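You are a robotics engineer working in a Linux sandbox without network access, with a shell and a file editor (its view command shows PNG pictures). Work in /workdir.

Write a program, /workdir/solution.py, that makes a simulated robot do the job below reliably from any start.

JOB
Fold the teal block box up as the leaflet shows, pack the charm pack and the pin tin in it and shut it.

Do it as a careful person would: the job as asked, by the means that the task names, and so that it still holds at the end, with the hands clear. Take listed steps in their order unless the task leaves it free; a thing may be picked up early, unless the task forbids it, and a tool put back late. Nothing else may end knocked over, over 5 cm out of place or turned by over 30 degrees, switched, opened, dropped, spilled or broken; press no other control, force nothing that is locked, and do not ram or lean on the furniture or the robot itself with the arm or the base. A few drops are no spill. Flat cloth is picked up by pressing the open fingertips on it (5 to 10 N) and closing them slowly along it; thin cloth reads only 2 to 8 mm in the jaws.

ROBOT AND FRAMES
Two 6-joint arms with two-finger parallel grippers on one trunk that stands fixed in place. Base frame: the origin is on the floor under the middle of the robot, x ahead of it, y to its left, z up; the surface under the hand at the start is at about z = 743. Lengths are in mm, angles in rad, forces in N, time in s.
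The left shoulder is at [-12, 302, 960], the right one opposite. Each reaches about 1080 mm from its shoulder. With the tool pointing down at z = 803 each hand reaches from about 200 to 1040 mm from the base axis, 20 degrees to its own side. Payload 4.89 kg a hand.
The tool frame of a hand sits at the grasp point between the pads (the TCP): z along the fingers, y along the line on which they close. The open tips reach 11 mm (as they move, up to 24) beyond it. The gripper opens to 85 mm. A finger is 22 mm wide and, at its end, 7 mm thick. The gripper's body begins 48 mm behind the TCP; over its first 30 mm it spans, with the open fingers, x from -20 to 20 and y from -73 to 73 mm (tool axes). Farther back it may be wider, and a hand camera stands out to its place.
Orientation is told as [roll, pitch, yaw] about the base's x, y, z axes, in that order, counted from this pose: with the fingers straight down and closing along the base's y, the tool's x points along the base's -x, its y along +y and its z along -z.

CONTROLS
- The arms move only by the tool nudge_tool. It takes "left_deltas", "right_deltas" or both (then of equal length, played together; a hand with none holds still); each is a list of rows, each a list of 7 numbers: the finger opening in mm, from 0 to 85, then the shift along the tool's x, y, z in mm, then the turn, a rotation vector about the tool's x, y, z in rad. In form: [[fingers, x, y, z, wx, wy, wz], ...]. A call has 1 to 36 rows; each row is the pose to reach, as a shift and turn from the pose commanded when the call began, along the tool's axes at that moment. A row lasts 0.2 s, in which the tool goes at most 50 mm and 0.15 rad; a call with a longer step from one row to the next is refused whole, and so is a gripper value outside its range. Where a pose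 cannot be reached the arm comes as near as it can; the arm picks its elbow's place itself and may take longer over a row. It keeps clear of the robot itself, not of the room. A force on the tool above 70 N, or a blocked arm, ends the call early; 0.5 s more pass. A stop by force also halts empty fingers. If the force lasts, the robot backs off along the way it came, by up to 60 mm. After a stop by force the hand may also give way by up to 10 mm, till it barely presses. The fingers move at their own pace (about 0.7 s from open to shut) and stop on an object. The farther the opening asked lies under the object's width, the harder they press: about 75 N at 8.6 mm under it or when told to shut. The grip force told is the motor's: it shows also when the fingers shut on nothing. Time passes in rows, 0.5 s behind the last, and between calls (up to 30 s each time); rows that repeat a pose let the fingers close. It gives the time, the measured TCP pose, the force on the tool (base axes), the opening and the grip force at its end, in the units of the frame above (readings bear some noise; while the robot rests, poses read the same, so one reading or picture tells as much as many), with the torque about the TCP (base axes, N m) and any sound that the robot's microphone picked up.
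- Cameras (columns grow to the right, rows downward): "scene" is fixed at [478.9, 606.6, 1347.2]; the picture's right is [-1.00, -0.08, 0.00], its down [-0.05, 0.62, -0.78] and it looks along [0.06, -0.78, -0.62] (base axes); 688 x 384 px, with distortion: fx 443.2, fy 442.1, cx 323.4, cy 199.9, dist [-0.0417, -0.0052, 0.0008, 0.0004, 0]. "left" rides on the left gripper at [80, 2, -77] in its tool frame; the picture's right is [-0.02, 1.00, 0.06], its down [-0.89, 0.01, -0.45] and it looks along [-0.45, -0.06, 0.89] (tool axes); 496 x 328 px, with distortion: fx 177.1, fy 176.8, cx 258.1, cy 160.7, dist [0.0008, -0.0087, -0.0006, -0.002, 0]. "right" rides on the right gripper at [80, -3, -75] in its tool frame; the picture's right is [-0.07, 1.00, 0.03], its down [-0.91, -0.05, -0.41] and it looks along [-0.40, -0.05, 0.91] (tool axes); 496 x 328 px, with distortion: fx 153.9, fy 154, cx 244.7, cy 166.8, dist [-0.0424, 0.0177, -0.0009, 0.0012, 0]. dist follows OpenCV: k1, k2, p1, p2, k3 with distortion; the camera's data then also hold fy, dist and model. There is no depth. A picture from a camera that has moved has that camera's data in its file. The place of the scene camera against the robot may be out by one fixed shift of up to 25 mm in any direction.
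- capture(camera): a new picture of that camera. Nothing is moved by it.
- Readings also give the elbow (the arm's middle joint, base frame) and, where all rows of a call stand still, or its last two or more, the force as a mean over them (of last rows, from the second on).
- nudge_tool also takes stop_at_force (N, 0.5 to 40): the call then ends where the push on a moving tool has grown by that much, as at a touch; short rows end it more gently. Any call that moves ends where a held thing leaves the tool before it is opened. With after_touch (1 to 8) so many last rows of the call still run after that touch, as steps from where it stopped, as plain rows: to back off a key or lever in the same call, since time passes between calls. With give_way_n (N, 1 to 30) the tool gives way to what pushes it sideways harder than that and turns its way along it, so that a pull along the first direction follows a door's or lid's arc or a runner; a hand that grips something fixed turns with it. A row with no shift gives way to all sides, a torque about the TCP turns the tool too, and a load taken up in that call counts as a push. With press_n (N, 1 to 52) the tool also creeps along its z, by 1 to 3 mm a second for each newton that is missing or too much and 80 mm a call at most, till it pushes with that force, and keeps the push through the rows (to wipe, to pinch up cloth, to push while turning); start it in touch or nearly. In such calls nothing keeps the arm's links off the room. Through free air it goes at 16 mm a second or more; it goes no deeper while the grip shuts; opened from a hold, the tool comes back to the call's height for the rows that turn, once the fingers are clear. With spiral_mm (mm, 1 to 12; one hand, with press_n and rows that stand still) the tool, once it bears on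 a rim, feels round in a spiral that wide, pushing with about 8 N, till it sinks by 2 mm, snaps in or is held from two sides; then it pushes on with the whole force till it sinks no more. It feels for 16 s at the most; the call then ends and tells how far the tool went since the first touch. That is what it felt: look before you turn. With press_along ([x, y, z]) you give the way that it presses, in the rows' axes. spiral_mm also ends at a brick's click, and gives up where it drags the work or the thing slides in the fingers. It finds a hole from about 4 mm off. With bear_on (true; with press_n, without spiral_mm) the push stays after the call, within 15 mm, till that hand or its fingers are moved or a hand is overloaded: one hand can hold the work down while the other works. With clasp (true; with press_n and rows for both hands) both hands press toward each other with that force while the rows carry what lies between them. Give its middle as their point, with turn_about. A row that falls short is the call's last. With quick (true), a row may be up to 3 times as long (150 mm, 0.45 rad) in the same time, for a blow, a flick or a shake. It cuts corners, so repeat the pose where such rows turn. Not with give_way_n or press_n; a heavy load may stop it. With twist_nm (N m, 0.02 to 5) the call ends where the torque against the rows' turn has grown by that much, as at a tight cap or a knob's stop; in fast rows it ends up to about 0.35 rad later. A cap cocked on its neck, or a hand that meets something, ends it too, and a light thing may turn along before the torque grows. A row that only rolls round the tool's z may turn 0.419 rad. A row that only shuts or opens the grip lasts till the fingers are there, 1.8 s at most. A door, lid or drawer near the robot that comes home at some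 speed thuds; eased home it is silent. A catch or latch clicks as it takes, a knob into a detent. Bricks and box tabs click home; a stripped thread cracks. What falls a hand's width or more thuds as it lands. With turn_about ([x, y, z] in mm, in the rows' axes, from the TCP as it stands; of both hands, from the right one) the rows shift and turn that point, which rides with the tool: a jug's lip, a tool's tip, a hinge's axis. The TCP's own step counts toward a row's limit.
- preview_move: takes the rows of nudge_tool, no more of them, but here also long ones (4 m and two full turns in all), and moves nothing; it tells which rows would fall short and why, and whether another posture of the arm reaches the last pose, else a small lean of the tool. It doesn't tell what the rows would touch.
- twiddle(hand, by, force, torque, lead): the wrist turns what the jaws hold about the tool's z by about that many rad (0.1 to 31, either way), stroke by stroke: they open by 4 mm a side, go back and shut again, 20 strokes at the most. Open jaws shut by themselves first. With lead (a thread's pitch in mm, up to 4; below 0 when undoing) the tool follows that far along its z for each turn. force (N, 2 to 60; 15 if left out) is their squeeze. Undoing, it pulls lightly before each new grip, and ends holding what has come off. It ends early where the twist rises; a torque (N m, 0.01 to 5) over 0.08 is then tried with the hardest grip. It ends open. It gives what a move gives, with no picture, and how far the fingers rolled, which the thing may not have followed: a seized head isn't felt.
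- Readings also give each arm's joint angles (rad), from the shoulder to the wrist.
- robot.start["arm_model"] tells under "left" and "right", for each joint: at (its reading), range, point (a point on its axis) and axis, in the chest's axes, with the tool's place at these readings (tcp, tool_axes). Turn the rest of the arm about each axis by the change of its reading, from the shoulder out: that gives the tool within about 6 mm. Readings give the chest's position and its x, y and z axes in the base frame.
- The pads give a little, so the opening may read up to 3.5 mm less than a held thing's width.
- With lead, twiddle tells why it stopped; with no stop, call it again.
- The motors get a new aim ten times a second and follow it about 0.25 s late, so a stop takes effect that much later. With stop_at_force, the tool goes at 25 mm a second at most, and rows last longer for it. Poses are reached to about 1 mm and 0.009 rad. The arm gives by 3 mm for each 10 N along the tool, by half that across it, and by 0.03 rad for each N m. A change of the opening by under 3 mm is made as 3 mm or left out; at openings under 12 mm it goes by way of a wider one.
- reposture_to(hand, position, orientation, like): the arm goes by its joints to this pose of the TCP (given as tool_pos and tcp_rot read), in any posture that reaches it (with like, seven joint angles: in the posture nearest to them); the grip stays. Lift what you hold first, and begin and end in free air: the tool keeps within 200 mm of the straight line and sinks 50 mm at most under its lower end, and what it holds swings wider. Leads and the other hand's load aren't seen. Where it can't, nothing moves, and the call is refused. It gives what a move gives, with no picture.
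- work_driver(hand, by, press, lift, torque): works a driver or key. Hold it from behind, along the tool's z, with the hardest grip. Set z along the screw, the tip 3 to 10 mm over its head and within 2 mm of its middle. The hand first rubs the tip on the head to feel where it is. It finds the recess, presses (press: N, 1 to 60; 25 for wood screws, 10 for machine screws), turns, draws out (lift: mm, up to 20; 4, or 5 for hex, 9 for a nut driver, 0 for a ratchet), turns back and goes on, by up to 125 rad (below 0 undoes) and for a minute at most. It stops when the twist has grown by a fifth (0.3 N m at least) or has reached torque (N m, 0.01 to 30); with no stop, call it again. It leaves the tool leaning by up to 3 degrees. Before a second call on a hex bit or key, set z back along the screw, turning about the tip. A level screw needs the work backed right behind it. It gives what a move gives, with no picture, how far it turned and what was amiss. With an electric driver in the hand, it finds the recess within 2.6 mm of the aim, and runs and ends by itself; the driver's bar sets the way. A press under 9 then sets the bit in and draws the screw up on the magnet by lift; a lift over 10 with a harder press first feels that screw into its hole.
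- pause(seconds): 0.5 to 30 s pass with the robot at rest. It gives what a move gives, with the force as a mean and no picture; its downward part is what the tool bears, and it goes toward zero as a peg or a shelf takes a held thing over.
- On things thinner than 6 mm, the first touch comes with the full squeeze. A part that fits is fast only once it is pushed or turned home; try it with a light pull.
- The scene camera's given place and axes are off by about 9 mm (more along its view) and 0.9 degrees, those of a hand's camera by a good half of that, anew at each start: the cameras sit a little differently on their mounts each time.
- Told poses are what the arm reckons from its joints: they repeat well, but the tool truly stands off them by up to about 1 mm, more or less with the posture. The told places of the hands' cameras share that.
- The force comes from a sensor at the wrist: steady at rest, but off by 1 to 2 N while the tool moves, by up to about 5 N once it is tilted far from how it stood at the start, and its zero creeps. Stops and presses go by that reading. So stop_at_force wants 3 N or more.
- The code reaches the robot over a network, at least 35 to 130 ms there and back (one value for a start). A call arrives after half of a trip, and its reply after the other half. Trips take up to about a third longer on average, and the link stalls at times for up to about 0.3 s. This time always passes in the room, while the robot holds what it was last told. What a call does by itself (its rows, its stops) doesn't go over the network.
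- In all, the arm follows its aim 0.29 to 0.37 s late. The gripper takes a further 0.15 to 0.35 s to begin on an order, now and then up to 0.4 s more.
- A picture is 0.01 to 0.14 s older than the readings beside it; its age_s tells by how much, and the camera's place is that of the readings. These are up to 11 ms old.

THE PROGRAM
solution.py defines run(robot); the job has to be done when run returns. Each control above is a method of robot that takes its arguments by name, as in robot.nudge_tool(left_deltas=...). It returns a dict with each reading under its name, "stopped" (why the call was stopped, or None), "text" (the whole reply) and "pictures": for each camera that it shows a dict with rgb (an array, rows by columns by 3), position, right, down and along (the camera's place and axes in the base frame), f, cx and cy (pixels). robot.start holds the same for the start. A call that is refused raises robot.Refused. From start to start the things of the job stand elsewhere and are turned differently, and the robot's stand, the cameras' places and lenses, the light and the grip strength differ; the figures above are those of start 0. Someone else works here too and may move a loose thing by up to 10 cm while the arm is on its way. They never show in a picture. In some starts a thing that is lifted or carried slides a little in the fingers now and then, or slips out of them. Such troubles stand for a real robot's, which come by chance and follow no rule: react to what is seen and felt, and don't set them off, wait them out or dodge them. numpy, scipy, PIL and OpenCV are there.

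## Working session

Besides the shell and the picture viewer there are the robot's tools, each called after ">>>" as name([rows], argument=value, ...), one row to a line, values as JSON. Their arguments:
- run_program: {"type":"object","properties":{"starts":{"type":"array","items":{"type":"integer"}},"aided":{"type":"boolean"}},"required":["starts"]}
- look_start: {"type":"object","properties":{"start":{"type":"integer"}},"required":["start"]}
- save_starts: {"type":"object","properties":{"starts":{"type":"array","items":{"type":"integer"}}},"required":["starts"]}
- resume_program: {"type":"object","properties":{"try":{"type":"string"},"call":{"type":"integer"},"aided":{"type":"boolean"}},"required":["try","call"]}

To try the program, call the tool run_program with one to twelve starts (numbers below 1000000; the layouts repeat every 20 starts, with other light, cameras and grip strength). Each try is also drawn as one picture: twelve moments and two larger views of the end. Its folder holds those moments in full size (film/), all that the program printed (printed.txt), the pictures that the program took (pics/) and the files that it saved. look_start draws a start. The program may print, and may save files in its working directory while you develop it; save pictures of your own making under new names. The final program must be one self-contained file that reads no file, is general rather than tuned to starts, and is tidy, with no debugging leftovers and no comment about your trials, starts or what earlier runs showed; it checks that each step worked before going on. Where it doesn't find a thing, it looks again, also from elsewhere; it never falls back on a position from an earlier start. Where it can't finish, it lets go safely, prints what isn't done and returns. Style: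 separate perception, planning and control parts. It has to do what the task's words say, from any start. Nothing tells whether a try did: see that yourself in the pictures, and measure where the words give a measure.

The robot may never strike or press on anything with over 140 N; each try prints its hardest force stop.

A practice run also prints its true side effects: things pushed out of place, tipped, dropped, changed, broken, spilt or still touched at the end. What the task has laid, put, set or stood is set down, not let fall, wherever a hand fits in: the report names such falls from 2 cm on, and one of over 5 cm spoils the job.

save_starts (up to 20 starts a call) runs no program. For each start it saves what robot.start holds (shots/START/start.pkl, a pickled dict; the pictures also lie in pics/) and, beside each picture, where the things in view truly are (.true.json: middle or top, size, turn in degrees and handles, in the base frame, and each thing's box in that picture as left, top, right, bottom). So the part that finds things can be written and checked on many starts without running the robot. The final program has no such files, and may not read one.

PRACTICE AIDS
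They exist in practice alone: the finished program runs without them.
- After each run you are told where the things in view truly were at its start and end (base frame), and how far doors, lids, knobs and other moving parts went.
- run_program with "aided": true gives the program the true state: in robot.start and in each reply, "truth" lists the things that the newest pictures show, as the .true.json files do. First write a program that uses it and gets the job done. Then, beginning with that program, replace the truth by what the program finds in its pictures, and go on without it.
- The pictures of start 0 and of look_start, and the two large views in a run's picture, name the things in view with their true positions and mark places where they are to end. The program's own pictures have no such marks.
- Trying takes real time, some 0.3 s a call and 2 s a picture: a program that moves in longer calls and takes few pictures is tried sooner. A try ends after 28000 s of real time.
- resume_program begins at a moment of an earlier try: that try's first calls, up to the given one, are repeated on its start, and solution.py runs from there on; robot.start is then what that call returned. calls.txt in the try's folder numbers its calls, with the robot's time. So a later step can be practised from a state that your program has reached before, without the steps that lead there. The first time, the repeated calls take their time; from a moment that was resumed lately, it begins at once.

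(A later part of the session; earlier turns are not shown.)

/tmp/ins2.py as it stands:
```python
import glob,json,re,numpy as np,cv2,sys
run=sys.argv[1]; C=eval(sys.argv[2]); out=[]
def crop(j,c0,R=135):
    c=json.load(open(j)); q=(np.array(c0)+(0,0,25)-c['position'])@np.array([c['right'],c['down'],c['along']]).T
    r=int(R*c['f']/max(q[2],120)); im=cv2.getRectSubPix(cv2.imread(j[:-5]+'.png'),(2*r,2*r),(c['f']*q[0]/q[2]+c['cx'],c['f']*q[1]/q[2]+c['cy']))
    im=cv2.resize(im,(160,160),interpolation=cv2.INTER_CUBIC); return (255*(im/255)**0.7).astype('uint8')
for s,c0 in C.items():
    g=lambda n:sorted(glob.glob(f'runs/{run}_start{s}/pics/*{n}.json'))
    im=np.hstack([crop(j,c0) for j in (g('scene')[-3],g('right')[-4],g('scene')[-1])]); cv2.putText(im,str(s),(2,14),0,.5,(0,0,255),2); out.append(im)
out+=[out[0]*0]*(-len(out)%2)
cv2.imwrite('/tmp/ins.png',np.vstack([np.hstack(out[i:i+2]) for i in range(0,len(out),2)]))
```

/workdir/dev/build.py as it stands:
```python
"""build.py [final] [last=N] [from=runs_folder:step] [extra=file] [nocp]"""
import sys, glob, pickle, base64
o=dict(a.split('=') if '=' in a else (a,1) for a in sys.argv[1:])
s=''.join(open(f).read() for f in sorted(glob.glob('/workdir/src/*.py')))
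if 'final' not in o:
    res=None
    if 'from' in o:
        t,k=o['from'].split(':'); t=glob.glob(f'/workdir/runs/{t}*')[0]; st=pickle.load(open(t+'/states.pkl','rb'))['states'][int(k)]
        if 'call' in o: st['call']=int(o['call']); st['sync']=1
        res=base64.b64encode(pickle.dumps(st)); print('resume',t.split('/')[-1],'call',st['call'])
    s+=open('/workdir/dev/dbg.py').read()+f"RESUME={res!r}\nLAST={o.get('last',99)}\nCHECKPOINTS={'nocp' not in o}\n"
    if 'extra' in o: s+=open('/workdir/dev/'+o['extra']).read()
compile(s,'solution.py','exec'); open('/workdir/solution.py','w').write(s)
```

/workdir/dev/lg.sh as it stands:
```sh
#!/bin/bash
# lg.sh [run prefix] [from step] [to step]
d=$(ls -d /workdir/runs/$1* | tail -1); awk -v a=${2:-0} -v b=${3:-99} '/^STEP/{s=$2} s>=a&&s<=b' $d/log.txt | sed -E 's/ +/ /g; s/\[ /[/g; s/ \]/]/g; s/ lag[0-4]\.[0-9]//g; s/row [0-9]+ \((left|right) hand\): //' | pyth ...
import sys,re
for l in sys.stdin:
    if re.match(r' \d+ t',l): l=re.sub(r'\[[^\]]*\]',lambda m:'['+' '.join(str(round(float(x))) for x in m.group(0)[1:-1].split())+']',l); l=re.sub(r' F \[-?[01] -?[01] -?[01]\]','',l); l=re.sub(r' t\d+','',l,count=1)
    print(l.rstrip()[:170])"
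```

>>> run_program(starts=[704,707,711,716], aided=true)

```text
start 704: the program ran to its end; ended at 412 s after 267 calls; force stops 0; side effects: kit lid is still touched; picture: runs/082_start704/film.png
truly, at the start (base frame, mm): teal block box middle [724.0, 28.0, 741.0], turned 10.0 degrees; charm pack middle [825.0, -290.0, 749.0], turned -15.0 degrees; teal block box inside top [724.0, 30.0, 742.0], turned 10.0 degrees; pin tin middle [859.0, -159.0, 752.0], turned 29.0 degrees; teal block box left lid wing middle [588.0, 232.0, 741.0], turned to 0.0 degrees (shut 90.0, open 0.0); teal block box lid middle [684.0, 246.0, 741.0], turned to 0.0 degrees (shut 90.0, open 0.0); teal block box left back ear middle [598.0, 119.0, 741.0], turned to 0.0 degrees (shut 90.0, open 0.0); teal block box back wall middle [704.0, 140.0, 741.0], turned to -0.0 degrees (shut 90.0, open 0.0); teal block box lid flap middle [666.0, 347.0, 741.0], turned to 0.0 degrees (shut 90.0, open 0.0); teal block box right lid wing middle [780.0, 267.0, 741.0], turned to 0.0 degrees (shut 90.0, open 0.0); teal block box left side middle [618.0, 9.0, 741.0], turned to -0.0 degrees (shut 90.0, open 0.0); teal block box right back ear middle [810.0, 158.0, 741.0], turned to 0.0 degrees (shut 90.0, open 0.0); purple-edged project board middle [721.0, 30.0, 735.0], turned -87.0 degrees; teal block box left front ear middle [638.0, -102.0, 741.0], turned to -0.0 degrees (shut 90.0, open 0.0); teal block box right side middle [831.0, 48.0, 741.0], turned to -0.0 degrees (shut 90.0, open 0.0); teal block box inner wall middle [755.0, -142.0, 741.0], turned to -0.0 degrees (shut 90.0, open 0.0)
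truly, at the end (base frame, mm): teal block box middle [749.0, 26.0, 751.0], turned -2.0 degrees; charm pack middle [825.0, -290.0, 749.0], turned -15.0 degrees; pin tin middle [859.0, -159.0, 752.0], turned 29.0 degrees; teal block box lid middle [756.0, 247.0, 741.0], turned to 0.0 degrees (shut 90.0, open 0.0); teal block box left lid wing middle [681.0, 253.0, 761.0], turned to 95.8 degrees (shut 90.0, open 0.0); teal block box back wall middle [753.0, 139.0, 741.0], turned to 6.8 degrees (shut 90.0, open 0.0); teal block box right lid wing middle [831.0, 248.0, 761.0], turned to 96.0 degrees (shut 90.0, open 0.0); teal block box left back ear middle [699.0, 114.0, 768.0], turned to 88.8 degrees (shut 90.0, open 0.0); teal block box right back ear middle [805.0, 112.0, 768.0], turned to 88.2 degrees (shut 90.0, open 0.0); teal block box lid flap middle [759.0, 348.0, 750.0], turned to 25.4 degrees (shut 90.0, open 0.0); purple-edged project board middle [722.0, 31.0, 735.0], turned -87.0 degrees; teal block box left side middle [667.0, 32.0, 778.0], turned to 88.8 degrees (shut 90.0, open 0.0); teal block box right side middle [831.0, 27.0, 778.0], turned to 88.8 degrees (shut 90.0, open 0.0); teal block box inner wall middle [747.0, -49.0, 788.0], turned to 96.4 degrees (shut 90.0, open 0.0); block box leaflet middle [1047.0, -41.0, 863.0], turned -89.0 degrees
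truly, parts that move: teal block box left lid wing turns from 90 (shut) to 0 (open) degrees: 0 at the start, 0 to 172 on the way, 95.8 at the end; teal block box lid turns from 90 (shut) to 0 (open) degrees: 0 at the start, -1.6 to 9.7 on the way, 0 at the end; teal block box left back ear turns from 90 (shut) to 0 (open) degrees: 0 at the start, -78.9 to 167.4 on the way, 88.8 at the end; teal block box back wall turns from 90 (shut) to 0 (open) degrees: -0 at the start, -0.3 to 90.5 on the way, 6.8 at the end; teal block box lid flap turns from 90 (shut) to 0 (open) degrees: 0 at the start, 0 to 56.7 on the way, 25.4 at the end; teal block box right lid wing turns from 90 (shut) to 0 (open) degrees: 0 at the start, 0 to 172 on the way, 96 at the end; teal block box left side turns from 90 (shut) to 0 (open) degrees: -0 at the start, -0 to 162 on the way, 88.8 at the end; teal block box right back ear turns from 90 (shut) to 0 (open) degrees: 0 at the start, -78.9 to 167.6 on the way, 88.2 at the end
t=412 calls=267 real=630

start 707: the program ran to its end; ended at 418 s after 266 calls; force stops 0; side effects: kit lid is still touched; picture: runs/082_start707/film.png
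truly, at the start (base frame, mm): teal block box middle [703.0, 215.0, 745.0], turned 55.0 degrees; charm pack middle [824.0, -142.0, 754.0], turned -31.0 degrees; teal block box inside top [702.0, 216.0, 746.0], turned 55.0 degrees; pin tin middle [969.0, 2.0, 756.0], turned 8.0 degrees; teal block box right back ear middle [672.0, 368.0, 745.0], turned to 0.0 degrees (shut 90.0, open 0.0); teal block box right side middle [765.0, 304.0, 745.0], turned to -0.0 degrees (shut 90.0, open 0.0); teal block box back wall middle [610.0, 279.0, 745.0], turned to -0.0 degrees (shut 90.0, open 0.0); teal block box right lid wing middle [574.0, 423.0, 745.0], turned to 0.0 degrees (shut 90.0, open 0.0); purple-edged project board middle [700.0, 218.0, 739.0], turned -51.0 degrees; block box leaflet middle [970.0, 429.0, 867.0], turned -46.0 degrees; teal block box lid middle [521.0, 341.0, 745.0], turned to 0.0 degrees (shut 90.0, open 0.0); teal block box right front ear middle [857.0, 239.0, 745.0], turned to -0.0 degrees (shut 90.0, open 0.0); teal block box front wall middle [796.0, 150.0, 745.0], turned to -0.0 degrees (shut 90.0, open 0.0); teal block box left back ear middle [549.0, 190.0, 745.0], turned to 0.0 degrees (shut 90.0, open 0.0); teal block box left side middle [641.0, 126.0, 745.0], turned to -0.0 degrees (shut 90.0, open 0.0); teal block box wall top middle [821.0, 133.0, 745.0], turned to -0.0 degrees (shut 90.0, open 0.0)
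truly, at the end (base frame, mm): teal block box middle [714.0, 220.0, 755.0], turned 52.0 degrees; teal block box inside top [712.0, 221.0, 756.0], turned 52.0 degrees; pin tin middle [970.0, 3.0, 756.0], turned 8.0 degrees; teal block box left lid wing middle [491.0, 300.0, 765.0], turned to 97.0 degrees (shut 90.0, open 0.0); teal block box lid middle [540.0, 356.0, 745.0], turned to 0.1 degrees (shut 90.0, open 0.0); teal block box right lid wing middle [584.0, 417.0, 765.0], turned to 97.1 degrees (shut 90.0, open 0.0); teal block box back wall middle [625.0, 289.0, 745.0], turned to 6.5 degrees (shut 90.0, open 0.0); teal block box lid flap middle [461.0, 419.0, 754.0], turned to 25.5 degrees (shut 90.0, open 0.0); teal block box left back ear middle [614.0, 232.0, 771.0], turned to 89.5 degrees (shut 90.0, open 0.0); teal block box right back ear middle [679.0, 314.0, 772.0], turned to 90.2 degrees (shut 90.0, open 0.0); purple-edged project board middle [703.0, 219.0, 739.0], turned -52.0 degrees; teal block box left side middle [661.0, 158.0, 781.0], turned to 89.8 degrees (shut 90.0, open 0.0); teal block box right side middle [762.0, 286.0, 781.0], turned to 89.9 degrees (shut 90.0, open 0.0); teal block box inner wall middle [773.0, 173.0, 790.0], turned to 84.8 degrees (shut 90.0, open 0.0); teal block box wall top middle [774.0, 172.0, 816.0], turned to 94.4 degrees (shut 90.0, open 0.0); block box leaflet middle [970.0, 429.0, 867.0], turned -46.0 degrees
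truly, parts that move: teal block box right back ear turns from 90 (shut) to 0 (open) degrees: 0 at the start, -78.9 to 171.8 on the way, 90.2 at the end; teal block box right side turns from 90 (shut) to 0 (open) degrees: -0 at the start, -0 to 161.9 on the way, 89.9 at the end; teal block box back wall turns from 90 (shut) to 0 (open) degrees: -0 at the start, -1.8 to 90.5 on the way, 6.5 at the end; teal block box right lid wing turns from 90 (shut) to 0 (open) degrees: 0 at the start, 0 to 172 on the way, 97.1 at the end; teal block box lid turns from 90 (shut) to 0 (open) degrees: 0 at the start, -2.6 to 10.2 on the way, 0.1 at the end; teal block box right front ear turns from 90 (shut) to 0 (open) degrees: -0 at the start, -78.9 to 171.4 on the way, 89.6 at the end; teal block box front wall turns from 90 (shut) to 0 (open) degrees: -0 at the start, -0 to 90 on the way, 89.5 at the end; teal block box left back ear turns from 90 (shut) to 0 (open) degrees: 0 at the start, -78.9 to 167.7 on the way, 89.5 at the end
t=418 calls=266 real=611

start 711: the program ran to its end; ended at 421 s after 273 calls; force stops 0; side effects: kit lid is still touched; picture: runs/082_start711/film.png
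truly, at the start (base frame, mm): teal block box middle [507.0, 154.0, 746.0], turned -3.0 degrees; charm pack middle [487.0, -188.0, 755.0], turned 178.0 degrees; teal block box inside top [507.0, 156.0, 747.0], turned -3.0 degrees; pin tin middle [685.0, -144.0, 755.0], turned 133.0 degrees; block box leaflet middle [788.0, 259.0, 868.0], turned -79.0 degrees; teal block box right lid wing middle [617.0, 374.0, 746.0], turned to 0.0 degrees (shut 90.0, open 0.0); teal block box right back ear middle [621.0, 261.0, 746.0], turned to 0.0 degrees (shut 90.0, open 0.0); teal block box lid middle [519.0, 375.0, 746.0], turned to 0.0 degrees (shut 90.0, open 0.0); teal block box back wall middle [513.0, 267.0, 746.0], turned to -0.0 degrees (shut 90.0, open 0.0); teal block box lid flap middle [525.0, 478.0, 746.0], turned to 0.0 degrees (shut 90.0, open 0.0); teal block box right side middle [615.0, 149.0, 746.0], turned to -0.0 degrees (shut 90.0, open 0.0); teal block box left lid wing middle [422.0, 384.0, 746.0], turned to 0.0 degrees (shut 90.0, open 0.0); purple-edged project board middle [508.0, 158.0, 740.0], turned -74.0 degrees; teal block box left back ear middle [405.0, 272.0, 746.0], turned to 0.0 degrees (shut 90.0, open 0.0); teal block box inner wall middle [498.0, -18.0, 746.0], turned to -0.0 degrees (shut 90.0, open 0.0); teal block box left side middle [399.0, 160.0, 746.0], turned to -0.0 degrees (shut 90.0, open 0.0)
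truly, at the end (base frame, mm): teal block box middle [482.0, 146.0, 754.0], turned -4.0 degrees; teal block box inside top [482.0, 147.0, 756.0], turned -4.0 degrees; pin tin middle [689.0, -144.0, 755.0], turned 133.0 degrees; teal block box lid middle [498.0, 366.0, 746.0], turned to 0.1 degrees (shut 90.0, open 0.0); teal block box back wall middle [490.0, 258.0, 746.0], turned to 5.5 degrees (shut 90.0, open 0.0); teal block box left lid wing middle [424.0, 375.0, 766.0], turned to 96.6 degrees (shut 90.0, open 0.0); teal block box left back ear middle [436.0, 235.0, 773.0], turned to 88.3 degrees (shut 90.0, open 0.0); teal block box right lid wing middle [573.0, 364.0, 766.0], turned to 96.7 degrees (shut 90.0, open 0.0); teal block box right back ear middle [540.0, 228.0, 773.0], turned to 88.3 degrees (shut 90.0, open 0.0); teal block box lid flap middle [506.0, 467.0, 756.0], turned to 26.2 degrees (shut 90.0, open 0.0); purple-edged project board middle [512.0, 158.0, 740.0], turned -74.0 degrees; teal block box left side middle [401.0, 154.0, 781.0], turned to 89.8 degrees (shut 90.0, open 0.0); block box leaflet middle [790.0, 259.0, 868.0], turned -79.0 degrees; teal block box right side middle [563.0, 142.0, 781.0], turned to 89.8 degrees (shut 90.0, open 0.0); teal block box inner wall middle [476.0, 69.0, 788.0], turned to 84.9 degrees (shut 90.0, open 0.0)
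truly, parts that move: teal block box right lid wing turns from 90 (shut) to 0 (open) degrees: 0 at the start, 0 to 172 on the way, 96.7 at the end; teal block box right back ear turns from 90 (shut) to 0 (open) degrees: 0 at the start, -78.9 to 167.3 on the way, 88.3 at the end; teal block box lid turns from 90 (shut) to 0 (open) degrees: 0 at the start, -1.5 to 1.7 on the way, 0.1 at the end; teal block box back wall turns from 90 (shut) to 0 (open) degrees: -0 at the start, -1.4 to 90.5 on the way, 5.5 at the end; teal block box lid flap turns from 90 (shut) to 0 (open) degrees: 0 at the start, -0.1 to 57.9 on the way, 26.2 at the end; teal block box right side turns from 90 (shut) to 0 (open) degrees: -0 at the start, -0 to 161.7 on the way, 89.8 at the end; teal block box left lid wing turns from 90 (shut) to 0 (open) degrees: 0 at the start, 0 to 172 on the way, 96.6 at the end; teal block box left back ear turns from 90 (shut) to 0 (open) degrees: 0 at the start, -78.9 to 167.5 on the way, 88.3 at the end
t=421 calls=273 real=656

start 716: the program ran to its end; ended at 416 s after 264 calls; force stops 1, the hardest at 70 N; side effects: kit lid is still touched; picture: runs/082_start716/film.png
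truly, at the start (base frame, mm): teal block box middle [721.0, 154.0, 760.0], turned 53.0 degrees; charm pack middle [834.0, -107.0, 769.0], turned -121.0 degrees; teal block box inside top [720.0, 155.0, 762.0], turned 53.0 degrees; pin tin middle [889.0, -145.0, 771.0], turned 176.0 degrees; teal block box lid middle [545.0, 288.0, 760.0], turned to 0.0 degrees (shut 90.0, open 0.0); teal block box left lid wing middle [483.0, 212.0, 760.0], turned to 0.0 degrees (shut 90.0, open 0.0); teal block box lid flap middle [462.0, 350.0, 760.0], turned to 0.0 degrees (shut 90.0, open 0.0); teal block box right lid wing middle [601.0, 368.0, 760.0], turned to 0.0 degrees (shut 90.0, open 0.0); teal block box back wall middle [631.0, 223.0, 760.0], turned to -0.0 degrees (shut 90.0, open 0.0); teal block box left front ear middle [745.0, 0.0, 760.0], turned to -0.0 degrees (shut 90.0, open 0.0); teal block box left back ear middle [566.0, 136.0, 760.0], turned to 0.0 degrees (shut 90.0, open 0.0); teal block box right back ear middle [696.0, 308.0, 760.0], turned to 0.0 degrees (shut 90.0, open 0.0); teal block box left side middle [656.0, 68.0, 760.0], turned to -0.0 degrees (shut 90.0, open 0.0); purple-edged project board middle [715.0, 153.0, 754.0], turned -53.0 degrees; teal block box right side middle [786.0, 241.0, 760.0], turned to -0.0 degrees (shut 90.0, open 0.0); teal block box wall top middle [835.0, 68.0, 760.0], turned to -0.0 degrees (shut 90.0, open 0.0)
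truly, at the end (base frame, mm): teal block box middle [730.0, 156.0, 766.0], turned 50.0 degrees; charm pack middle [834.0, -107.0, 769.0], turned -121.0 degrees; teal block box inside top [729.0, 157.0, 768.0], turned 50.0 degrees; pin tin middle [890.0, -145.0, 771.0], turned 176.0 degrees; teal block box left lid wing middle [511.0, 243.0, 781.0], turned to 96.8 degrees (shut 90.0, open 0.0); teal block box lid middle [561.0, 298.0, 760.0], turned to 0.1 degrees (shut 90.0, open 0.0); teal block box right lid wing middle [606.0, 357.0, 781.0], turned to 96.7 degrees (shut 90.0, open 0.0); teal block box back wall middle [644.0, 229.0, 760.0], turned to 3.9 degrees (shut 90.0, open 0.0); teal block box lid flap middle [485.0, 362.0, 772.0], turned to 33.9 degrees (shut 90.0, open 0.0); teal block box left back ear middle [631.0, 171.0, 787.0], turned to 87.9 degrees (shut 90.0, open 0.0); teal block box right back ear middle [699.0, 251.0, 787.0], turned to 88.8 degrees (shut 90.0, open 0.0); purple-edged project board middle [717.0, 153.0, 754.0], turned -53.0 degrees; teal block box left side middle [677.0, 95.0, 793.0], turned to 89.8 degrees (shut 90.0, open 0.0); teal block box right side middle [782.0, 220.0, 793.0], turned to 89.7 degrees (shut 90.0, open 0.0); teal block box inner wall middle [790.0, 106.0, 798.0], turned to 85.7 degrees (shut 90.0, open 0.0); teal block box wall top middle [791.0, 105.0, 825.0], turned to 93.5 degrees (shut 90.0, open 0.0)
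truly, parts that move: teal block box lid turns from 90 (shut) to 0 (open) degrees: 0 at the start, -0.2 to 0.5 on the way, 0.1 at the end; teal block box left lid wing turns from 90 (shut) to 0 (open) degrees: 0 at the start, 0 to 172 on the way, 96.8 at the end; teal block box lid flap turns from 90 (shut) to 0 (open) degrees: 0 at the start, 0 to 61.9 on the way, 33.9 at the end; teal block box right lid wing turns from 90 (shut) to 0 (open) degrees: 0 at the start, 0 to 172 on the way, 96.7 at the end; teal block box back wall turns from 90 (shut) to 0 (open) degrees: -0 at the start, -2.1 to 89 on the way, 3.9 at the end; teal block box left front ear turns from 90 (shut) to 0 (open) degrees: -0 at the start, -78.8 to 167.5 on the way, 89.6 at the end; teal block box left back ear turns from 90 (shut) to 0 (open) degrees: 0 at the start, -78.8 to 167.8 on the way, 87.9 at the end; teal block box right back ear turns from 90 (shut) to 0 (open) degrees: 0 at the start, -78.9 to 167.5 on the way, 88.8 at the end
t=416 calls=264 real=618
```

```bash
cd /workdir; for s in 704 707 711 716; do echo $s; bash dev/lg.sh 082_start$s 7 7 | grep -B1 -A3 "/24 " | cut -c1-90; done
```

```text
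704
 165 l4 [62 -82 60] F [-4 6 33] wt=71
 166 r1 [-34 -83 21] w24.0/24 g0 wt=83 iw=96 click, click
 167 l4 [65 -86 24] lag35.6 F [2 -4 38] bw=2 tilt5
 168 l4 [67 -86 22] F [1 -4 49] tilt8
 169 l3 [62 -85 44] lag28.6 F [0 -2 -1] bw=0
707
 167 l4 [60 -80 57] F [-4 6 35] wt=73 iw=107
 168 r1 [-20 -84 21] w23.7/24 g0 wt=82 iw=97 bw=-2 click, click
 169 l4 [61 -83 50] lag7.4 F [-2 1 38] wt=95 iw=84 ls=90 rs=90 tilt11
 170 l4 [61 -84 49] F [-4 2 50] tilt12
 171 l3 [60 -81 73] lag26.4
711
 168 l4 [-59 -80 62] F [-3 1 36] wt=74 iw=106
 169 r1 [20 -84 21] w23.9/24 g0 wt=94 iw=85 click, click
 170 l4 [-59 -81 60] F [-3 0 50]
 171 l4 [-59 -81 60] F [-3 0 50]
 172 l3 [-59 -80 89] lag20.5
716
 166 l4 [40 -79 57] F [-3 8 36] wt=71 iw=109
 167 r1 [-33 -84 20] w24.5/24 g0 wt=93 iw=86 bw=-2 tilt9 click, click the force on the too
 168 l4 [40 -82 48] lag9.8 F [-6 5 44] wt=95 tilt13
 169 l4 [41 -83 48] F [-4 4 49] tilt13
 170 l3 [40 -80 70] lag27.6
```

```bash
cd /workdir; cp /tmp/src_080/*.py src/; python3 dev/build.py final; cmp solution.py /tmp/solution_080.py && echo restored; bash dev/lg.sh 082_start711 10 10 | cut -c1-80 | head -24; python3 - <<'E'
import glob,cv2,numpy as np
L=[l.split() for l in open('/workdir/runs/081_start711/calls.txt')]
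P=sorted(p for p in glob.glob('/workdir/runs/081_start711/pics/*.png') if not p.split('/')[-1].startswith('000'))
groups=[];i=0;prev=None
for l in L:
    if l[-1]=='capture':
        if prev!='capture': groups.append([])
        groups[-1].append(P[min(i,len(P)-1)]); i+=1
    prev=l[-1]
print(i,len(P))
cv2.imwrite('/tmp/w.png',np.vstack([np.hstack([cv2.resize(cv2.imread(p),(360,220)) for p in groups[g][:3]]) for g in (20,22)]))
E
```

```text
restored
STEP 10 fold the right wing of the lid call 246
 247 r4 [23 214 97] lag25.2
 248 r11 [0 175 107]
 249 l15 [133 216 102]
 match 0.97 cpu 0.2
 OBS 252 err [-0.1 0.4 -0.3] -0.2 wt 87/94 iw 92/85
 253 r5 [0 176 11] tilt2
 254 r4 [0 176 6] lag5.9 F [-5 -8 33] tilt6
 255 r4 [0 176 6] F [-4 -2 44] tilt6
 256 l5 [134 215 7] tilt6
 257 l9 [134 215 -1] F [2 0 1] tilt6
 258 l1 [134 214 0] tilt6
 259 l3 [129 216 2] F [10 0 3] tilt6
 260 l1 [127 216 2] F [7 1 4] tilt6
 261 l1 [126 216 2] lag5.9 F [14 -1 4] tilt6
 262 l2 [114 216 30] F [12 0 3] rlw=39 tilt6
 263 l6 [139 215 4] rlw=14 tilt6
 264 l3 [131 214 5] F [4 -1 0] tilt6
 265 l1 [131 214 6] F [10 -1 1] rlw=16 tilt6
 266 l1 [130 215 7] F [12 -3 2] tilt6
 267 l16 [47 215 8] lag6.4 F [-2 -1 18] rlw=172 tilt6
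 268 l4 [48 215 9] lag6.5 F [0 -1 14] tilt6
 269 l14 [133 215 96] lag5.8 rlw=97 tilt6
 match 0.98 cpu 0.4
120 120
```

View /tmp/w.png

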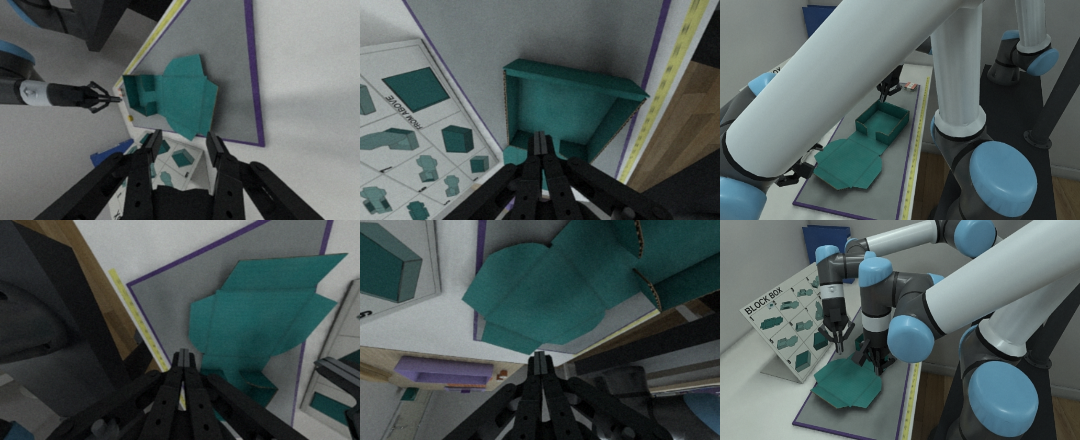

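```bash
cd /workdir; python3 - <<'E'
L=[l.split() for l in open('/workdir/runs/081_start711/calls.txt')]
seg=[[]]
for l in L:
    if l[-1]=='capture':
        if seg[-1] or len(seg)==1: seg.append([])
    else: seg[-1].append((l[0],l[1]))
for k in (22,24,26): print(seg[k][:10])
E
cat >> solution.py <<'E'


def run(robot):
    s = robot.start
    print(s['stopped'])
    for k in s:
        if any(w in k for w in ('tool_pos', 'tcp_rot', '_force', 'joint')): print(k, s[k])
E
```

```text
[('214', '341.4'), ('215', '342.9'), ('216', '344.4'), ('217', '346.1'), ('218', '348.4'), ('219', '350.2'), ('220', '351.3'), ('221', '353.8'), ('222', '355.3')]
[('230', '360.6'), ('231', '362.1'), ('232', '363.6'), ('233', '365.3'), ('234', '367.5'), ('235', '369.3'), ('236', '370.4'), ('237', '372.8'), ('238', '374.3')]
[('246', '379.6'), ('247', '381.1'), ('248', '382.6'), ('249', '384.3'), ('250', '386.8'), ('251', '387.7'), ('252', '389.0'), ('253', '389.9'), ('254', '390.8'), ('255', '392.0')]
```

>>> resume_program(try="081_start711", call=220)

```text
start 711: the program ran to its end; ended at 351 s after 0 calls; force stops 1, the hardest at 70 N; side effects: kit board is still touched; kit lid is still touched; picture: runs/083_start711/film.png
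truly, at the start (base frame, mm): teal block box middle [507.0, 154.0, 746.0], turned -3.0 degrees; charm pack middle [487.0, -188.0, 755.0], turned 178.0 degrees; teal block box inside top [507.0, 156.0, 747.0], turned -3.0 degrees; pin tin middle [685.0, -144.0, 755.0], turned 133.0 degrees; block box leaflet middle [788.0, 259.0, 868.0], turned -79.0 degrees; teal block box right lid wing middle [617.0, 374.0, 746.0], turned to 0.0 degrees (shut 90.0, open 0.0); teal block box right back ear middle [621.0, 261.0, 746.0], turned to 0.0 degrees (shut 90.0, open 0.0); teal block box lid middle [519.0, 375.0, 746.0], turned to 0.0 degrees (shut 90.0, open 0.0); teal block box back wall middle [513.0, 267.0, 746.0], turned to -0.0 degrees (shut 90.0, open 0.0); teal block box lid flap middle [525.0, 478.0, 746.0], turned to 0.0 degrees (shut 90.0, open 0.0); teal block box right side middle [615.0, 149.0, 746.0], turned to -0.0 degrees (shut 90.0, open 0.0); teal block box left lid wing middle [422.0, 384.0, 746.0], turned to 0.0 degrees (shut 90.0, open 0.0); purple-edged project board middle [508.0, 158.0, 740.0], turned -74.0 degrees; teal block box left back ear middle [405.0, 272.0, 746.0], turned to 0.0 degrees (shut 90.0, open 0.0); teal block box inner wall middle [498.0, -18.0, 746.0], turned to -0.0 degrees (shut 90.0, open 0.0); teal block box left side middle [399.0, 160.0, 746.0], turned to -0.0 degrees (shut 90.0, open 0.0)
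truly, at the end (base frame, mm): teal block box middle [483.0, 146.0, 752.0], turned -4.0 degrees; charm pack middle [490.0, -186.0, 755.0], turned 178.0 degrees; teal block box inside top [483.0, 148.0, 754.0], turned -4.0 degrees; pin tin middle [688.0, -143.0, 755.0], turned 133.0 degrees; teal block box left lid wing middle [403.0, 378.0, 746.0], turned to 0.2 degrees (shut 90.0, open 0.0); teal block box lid middle [500.0, 367.0, 746.0], turned to -0.0 degrees (shut 90.0, open 0.0); teal block box right lid wing middle [597.0, 362.0, 746.0], turned to 0.2 degrees (shut 90.0, open 0.0); teal block box back wall middle [491.0, 259.0, 746.0], turned to 4.2 degrees (shut 90.0, open 0.0); teal block box right back ear middle [541.0, 228.0, 773.0], turned to 87.9 degrees (shut 90.0, open 0.0); teal block box lid flap middle [508.0, 467.0, 757.0], turned to 28.9 degrees (shut 90.0, open 0.0); teal block box left back ear middle [437.0, 235.0, 773.0], turned to 89.4 degrees (shut 90.0, open 0.0); purple-edged project board middle [513.0, 161.0, 740.0], turned -74.0 degrees; teal block box right side middle [564.0, 142.0, 779.0], turned to 89.7 degrees (shut 90.0, open 0.0); teal block box left side middle [401.0, 154.0, 779.0], turned to 89.7 degrees (shut 90.0, open 0.0); block box leaflet middle [790.0, 259.0, 868.0], turned -79.0 degrees; teal block box inner wall middle [477.0, 69.0, 784.0], turned to 84.9 degrees (shut 90.0, open 0.0)
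truly, parts that move: teal block box right lid wing turns from 90 (shut) to 0 (open) degrees: 0 at the start, 0 to 0.2 on the way, 0.2 at the end; teal block box right back ear turns from 90 (shut) to 0 (open) degrees: 0 at the start, -78.9 to 167.1 on the way, 87.9 at the end; teal block box lid turns from 90 (shut) to 0 (open) degrees: 0 at the start, -1.4 to 9.4 on the way, -0 at the end; teal block box back wall turns from 90 (shut) to 0 (open) degrees: -0 at the start, -0.3 to 90.5 on the way, 4.2 at the end; teal block box lid flap turns from 90 (shut) to 0 (open) degrees: 0 at the start, -0.1 to 61.4 on the way, 28.9 at the end; teal block box right side turns from 90 (shut) to 0 (open) degrees: -0 at the start, -0 to 161.6 on the way, 89.7 at the end; teal block box left lid wing turns from 90 (shut) to 0 (open) degrees: 0 at the start, 0 to 0.2 on the way, 0.2 at the end; teal block box left back ear turns from 90 (shut) to 0 (open) degrees: 0 at the start, -78.8 to 169.2 on the way, 89.4 at the end
stopped in row 3 (left hand): the force on the tool passed its limit at 70 N (the readings are from after the stop); the commanded pose is now the measured one
left_tool_pos [368.7, 370.7, 768.8]
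left_tcp_rot [0.002, 0.002, -1.66]
left_force [0.2, 0.7, 1.0]
left_grip_force 38.9
left_joint angles [-0.286, 0.131, 0.0, 2.683, 2.813, 1.571, -1.944]
right_tool_pos [537.7, 348.5, 773.0]
right_tcp_rot [-0.042, -0.498, 2.355]
right_force [-0.2, -1.1, 3.4]
right_grip_force 37.4
right_joint angles [0.735, 1.199, 0.0, 0.714, 1.934, 1.072, -1.604]
left joints allow a turn about the tool's z of [1.047, -4.887]
```

```bash
cd /workdir; cp /tmp/solution_080.py solution.py; cmp solution.py runs/081_start711/solution.py && cmp solution.py runs/080_start700/solution.py && echo "restored: identical to the file of runs 080 and 081"; grep -c "^def run" solution.py
```

```text
restored: identical to the file of runs 080 and 081
1
```

```bash
cd /workdir; python3 /tmp/ins2.py 073 "{600:(535,-116,753),603:(674,242,752),604:(747,26,741),606:(695,130,759),608:(674,206,756),610:(736,188,753),611:(483,135,746),612:(403,-73,749),615:(511,191,743),616:(720,155,760),619:(705,64,749)}"; python3 -c "import ast;ast.parse(open('solution.py').read())" && cmp solution.py /tmp/solution_080.py && tail -12 solution.py
```

```text
def run(robot):
    job = Job(robot)
    steps = list(job.steps())
    for index, (name, step) in enumerate(steps):
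        reason = attempt(job, step)
        if reason:
            print(f'Could not {name}: {reason}.')
            print('Not done: ' + '; '.join(name for name, _ in steps[index:]) + '.')
            return
    print('The box is folded, packed and shut.')
```

View /tmp/ins.png

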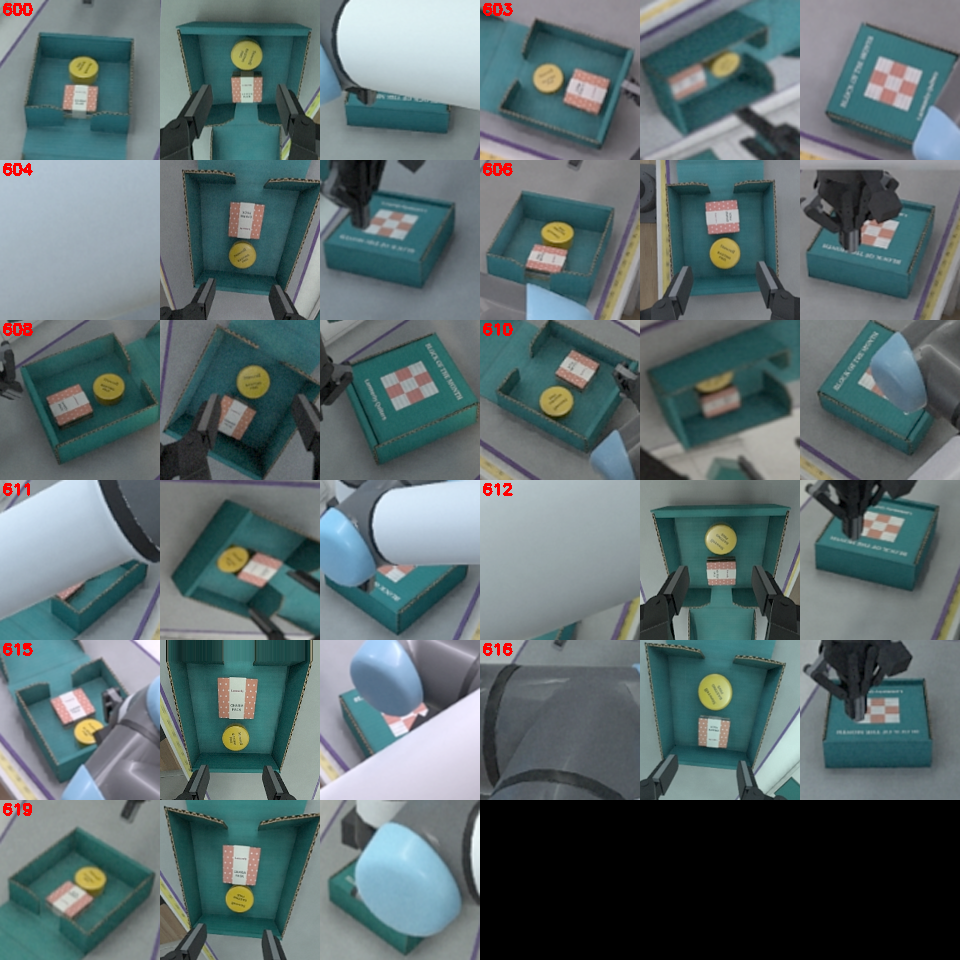

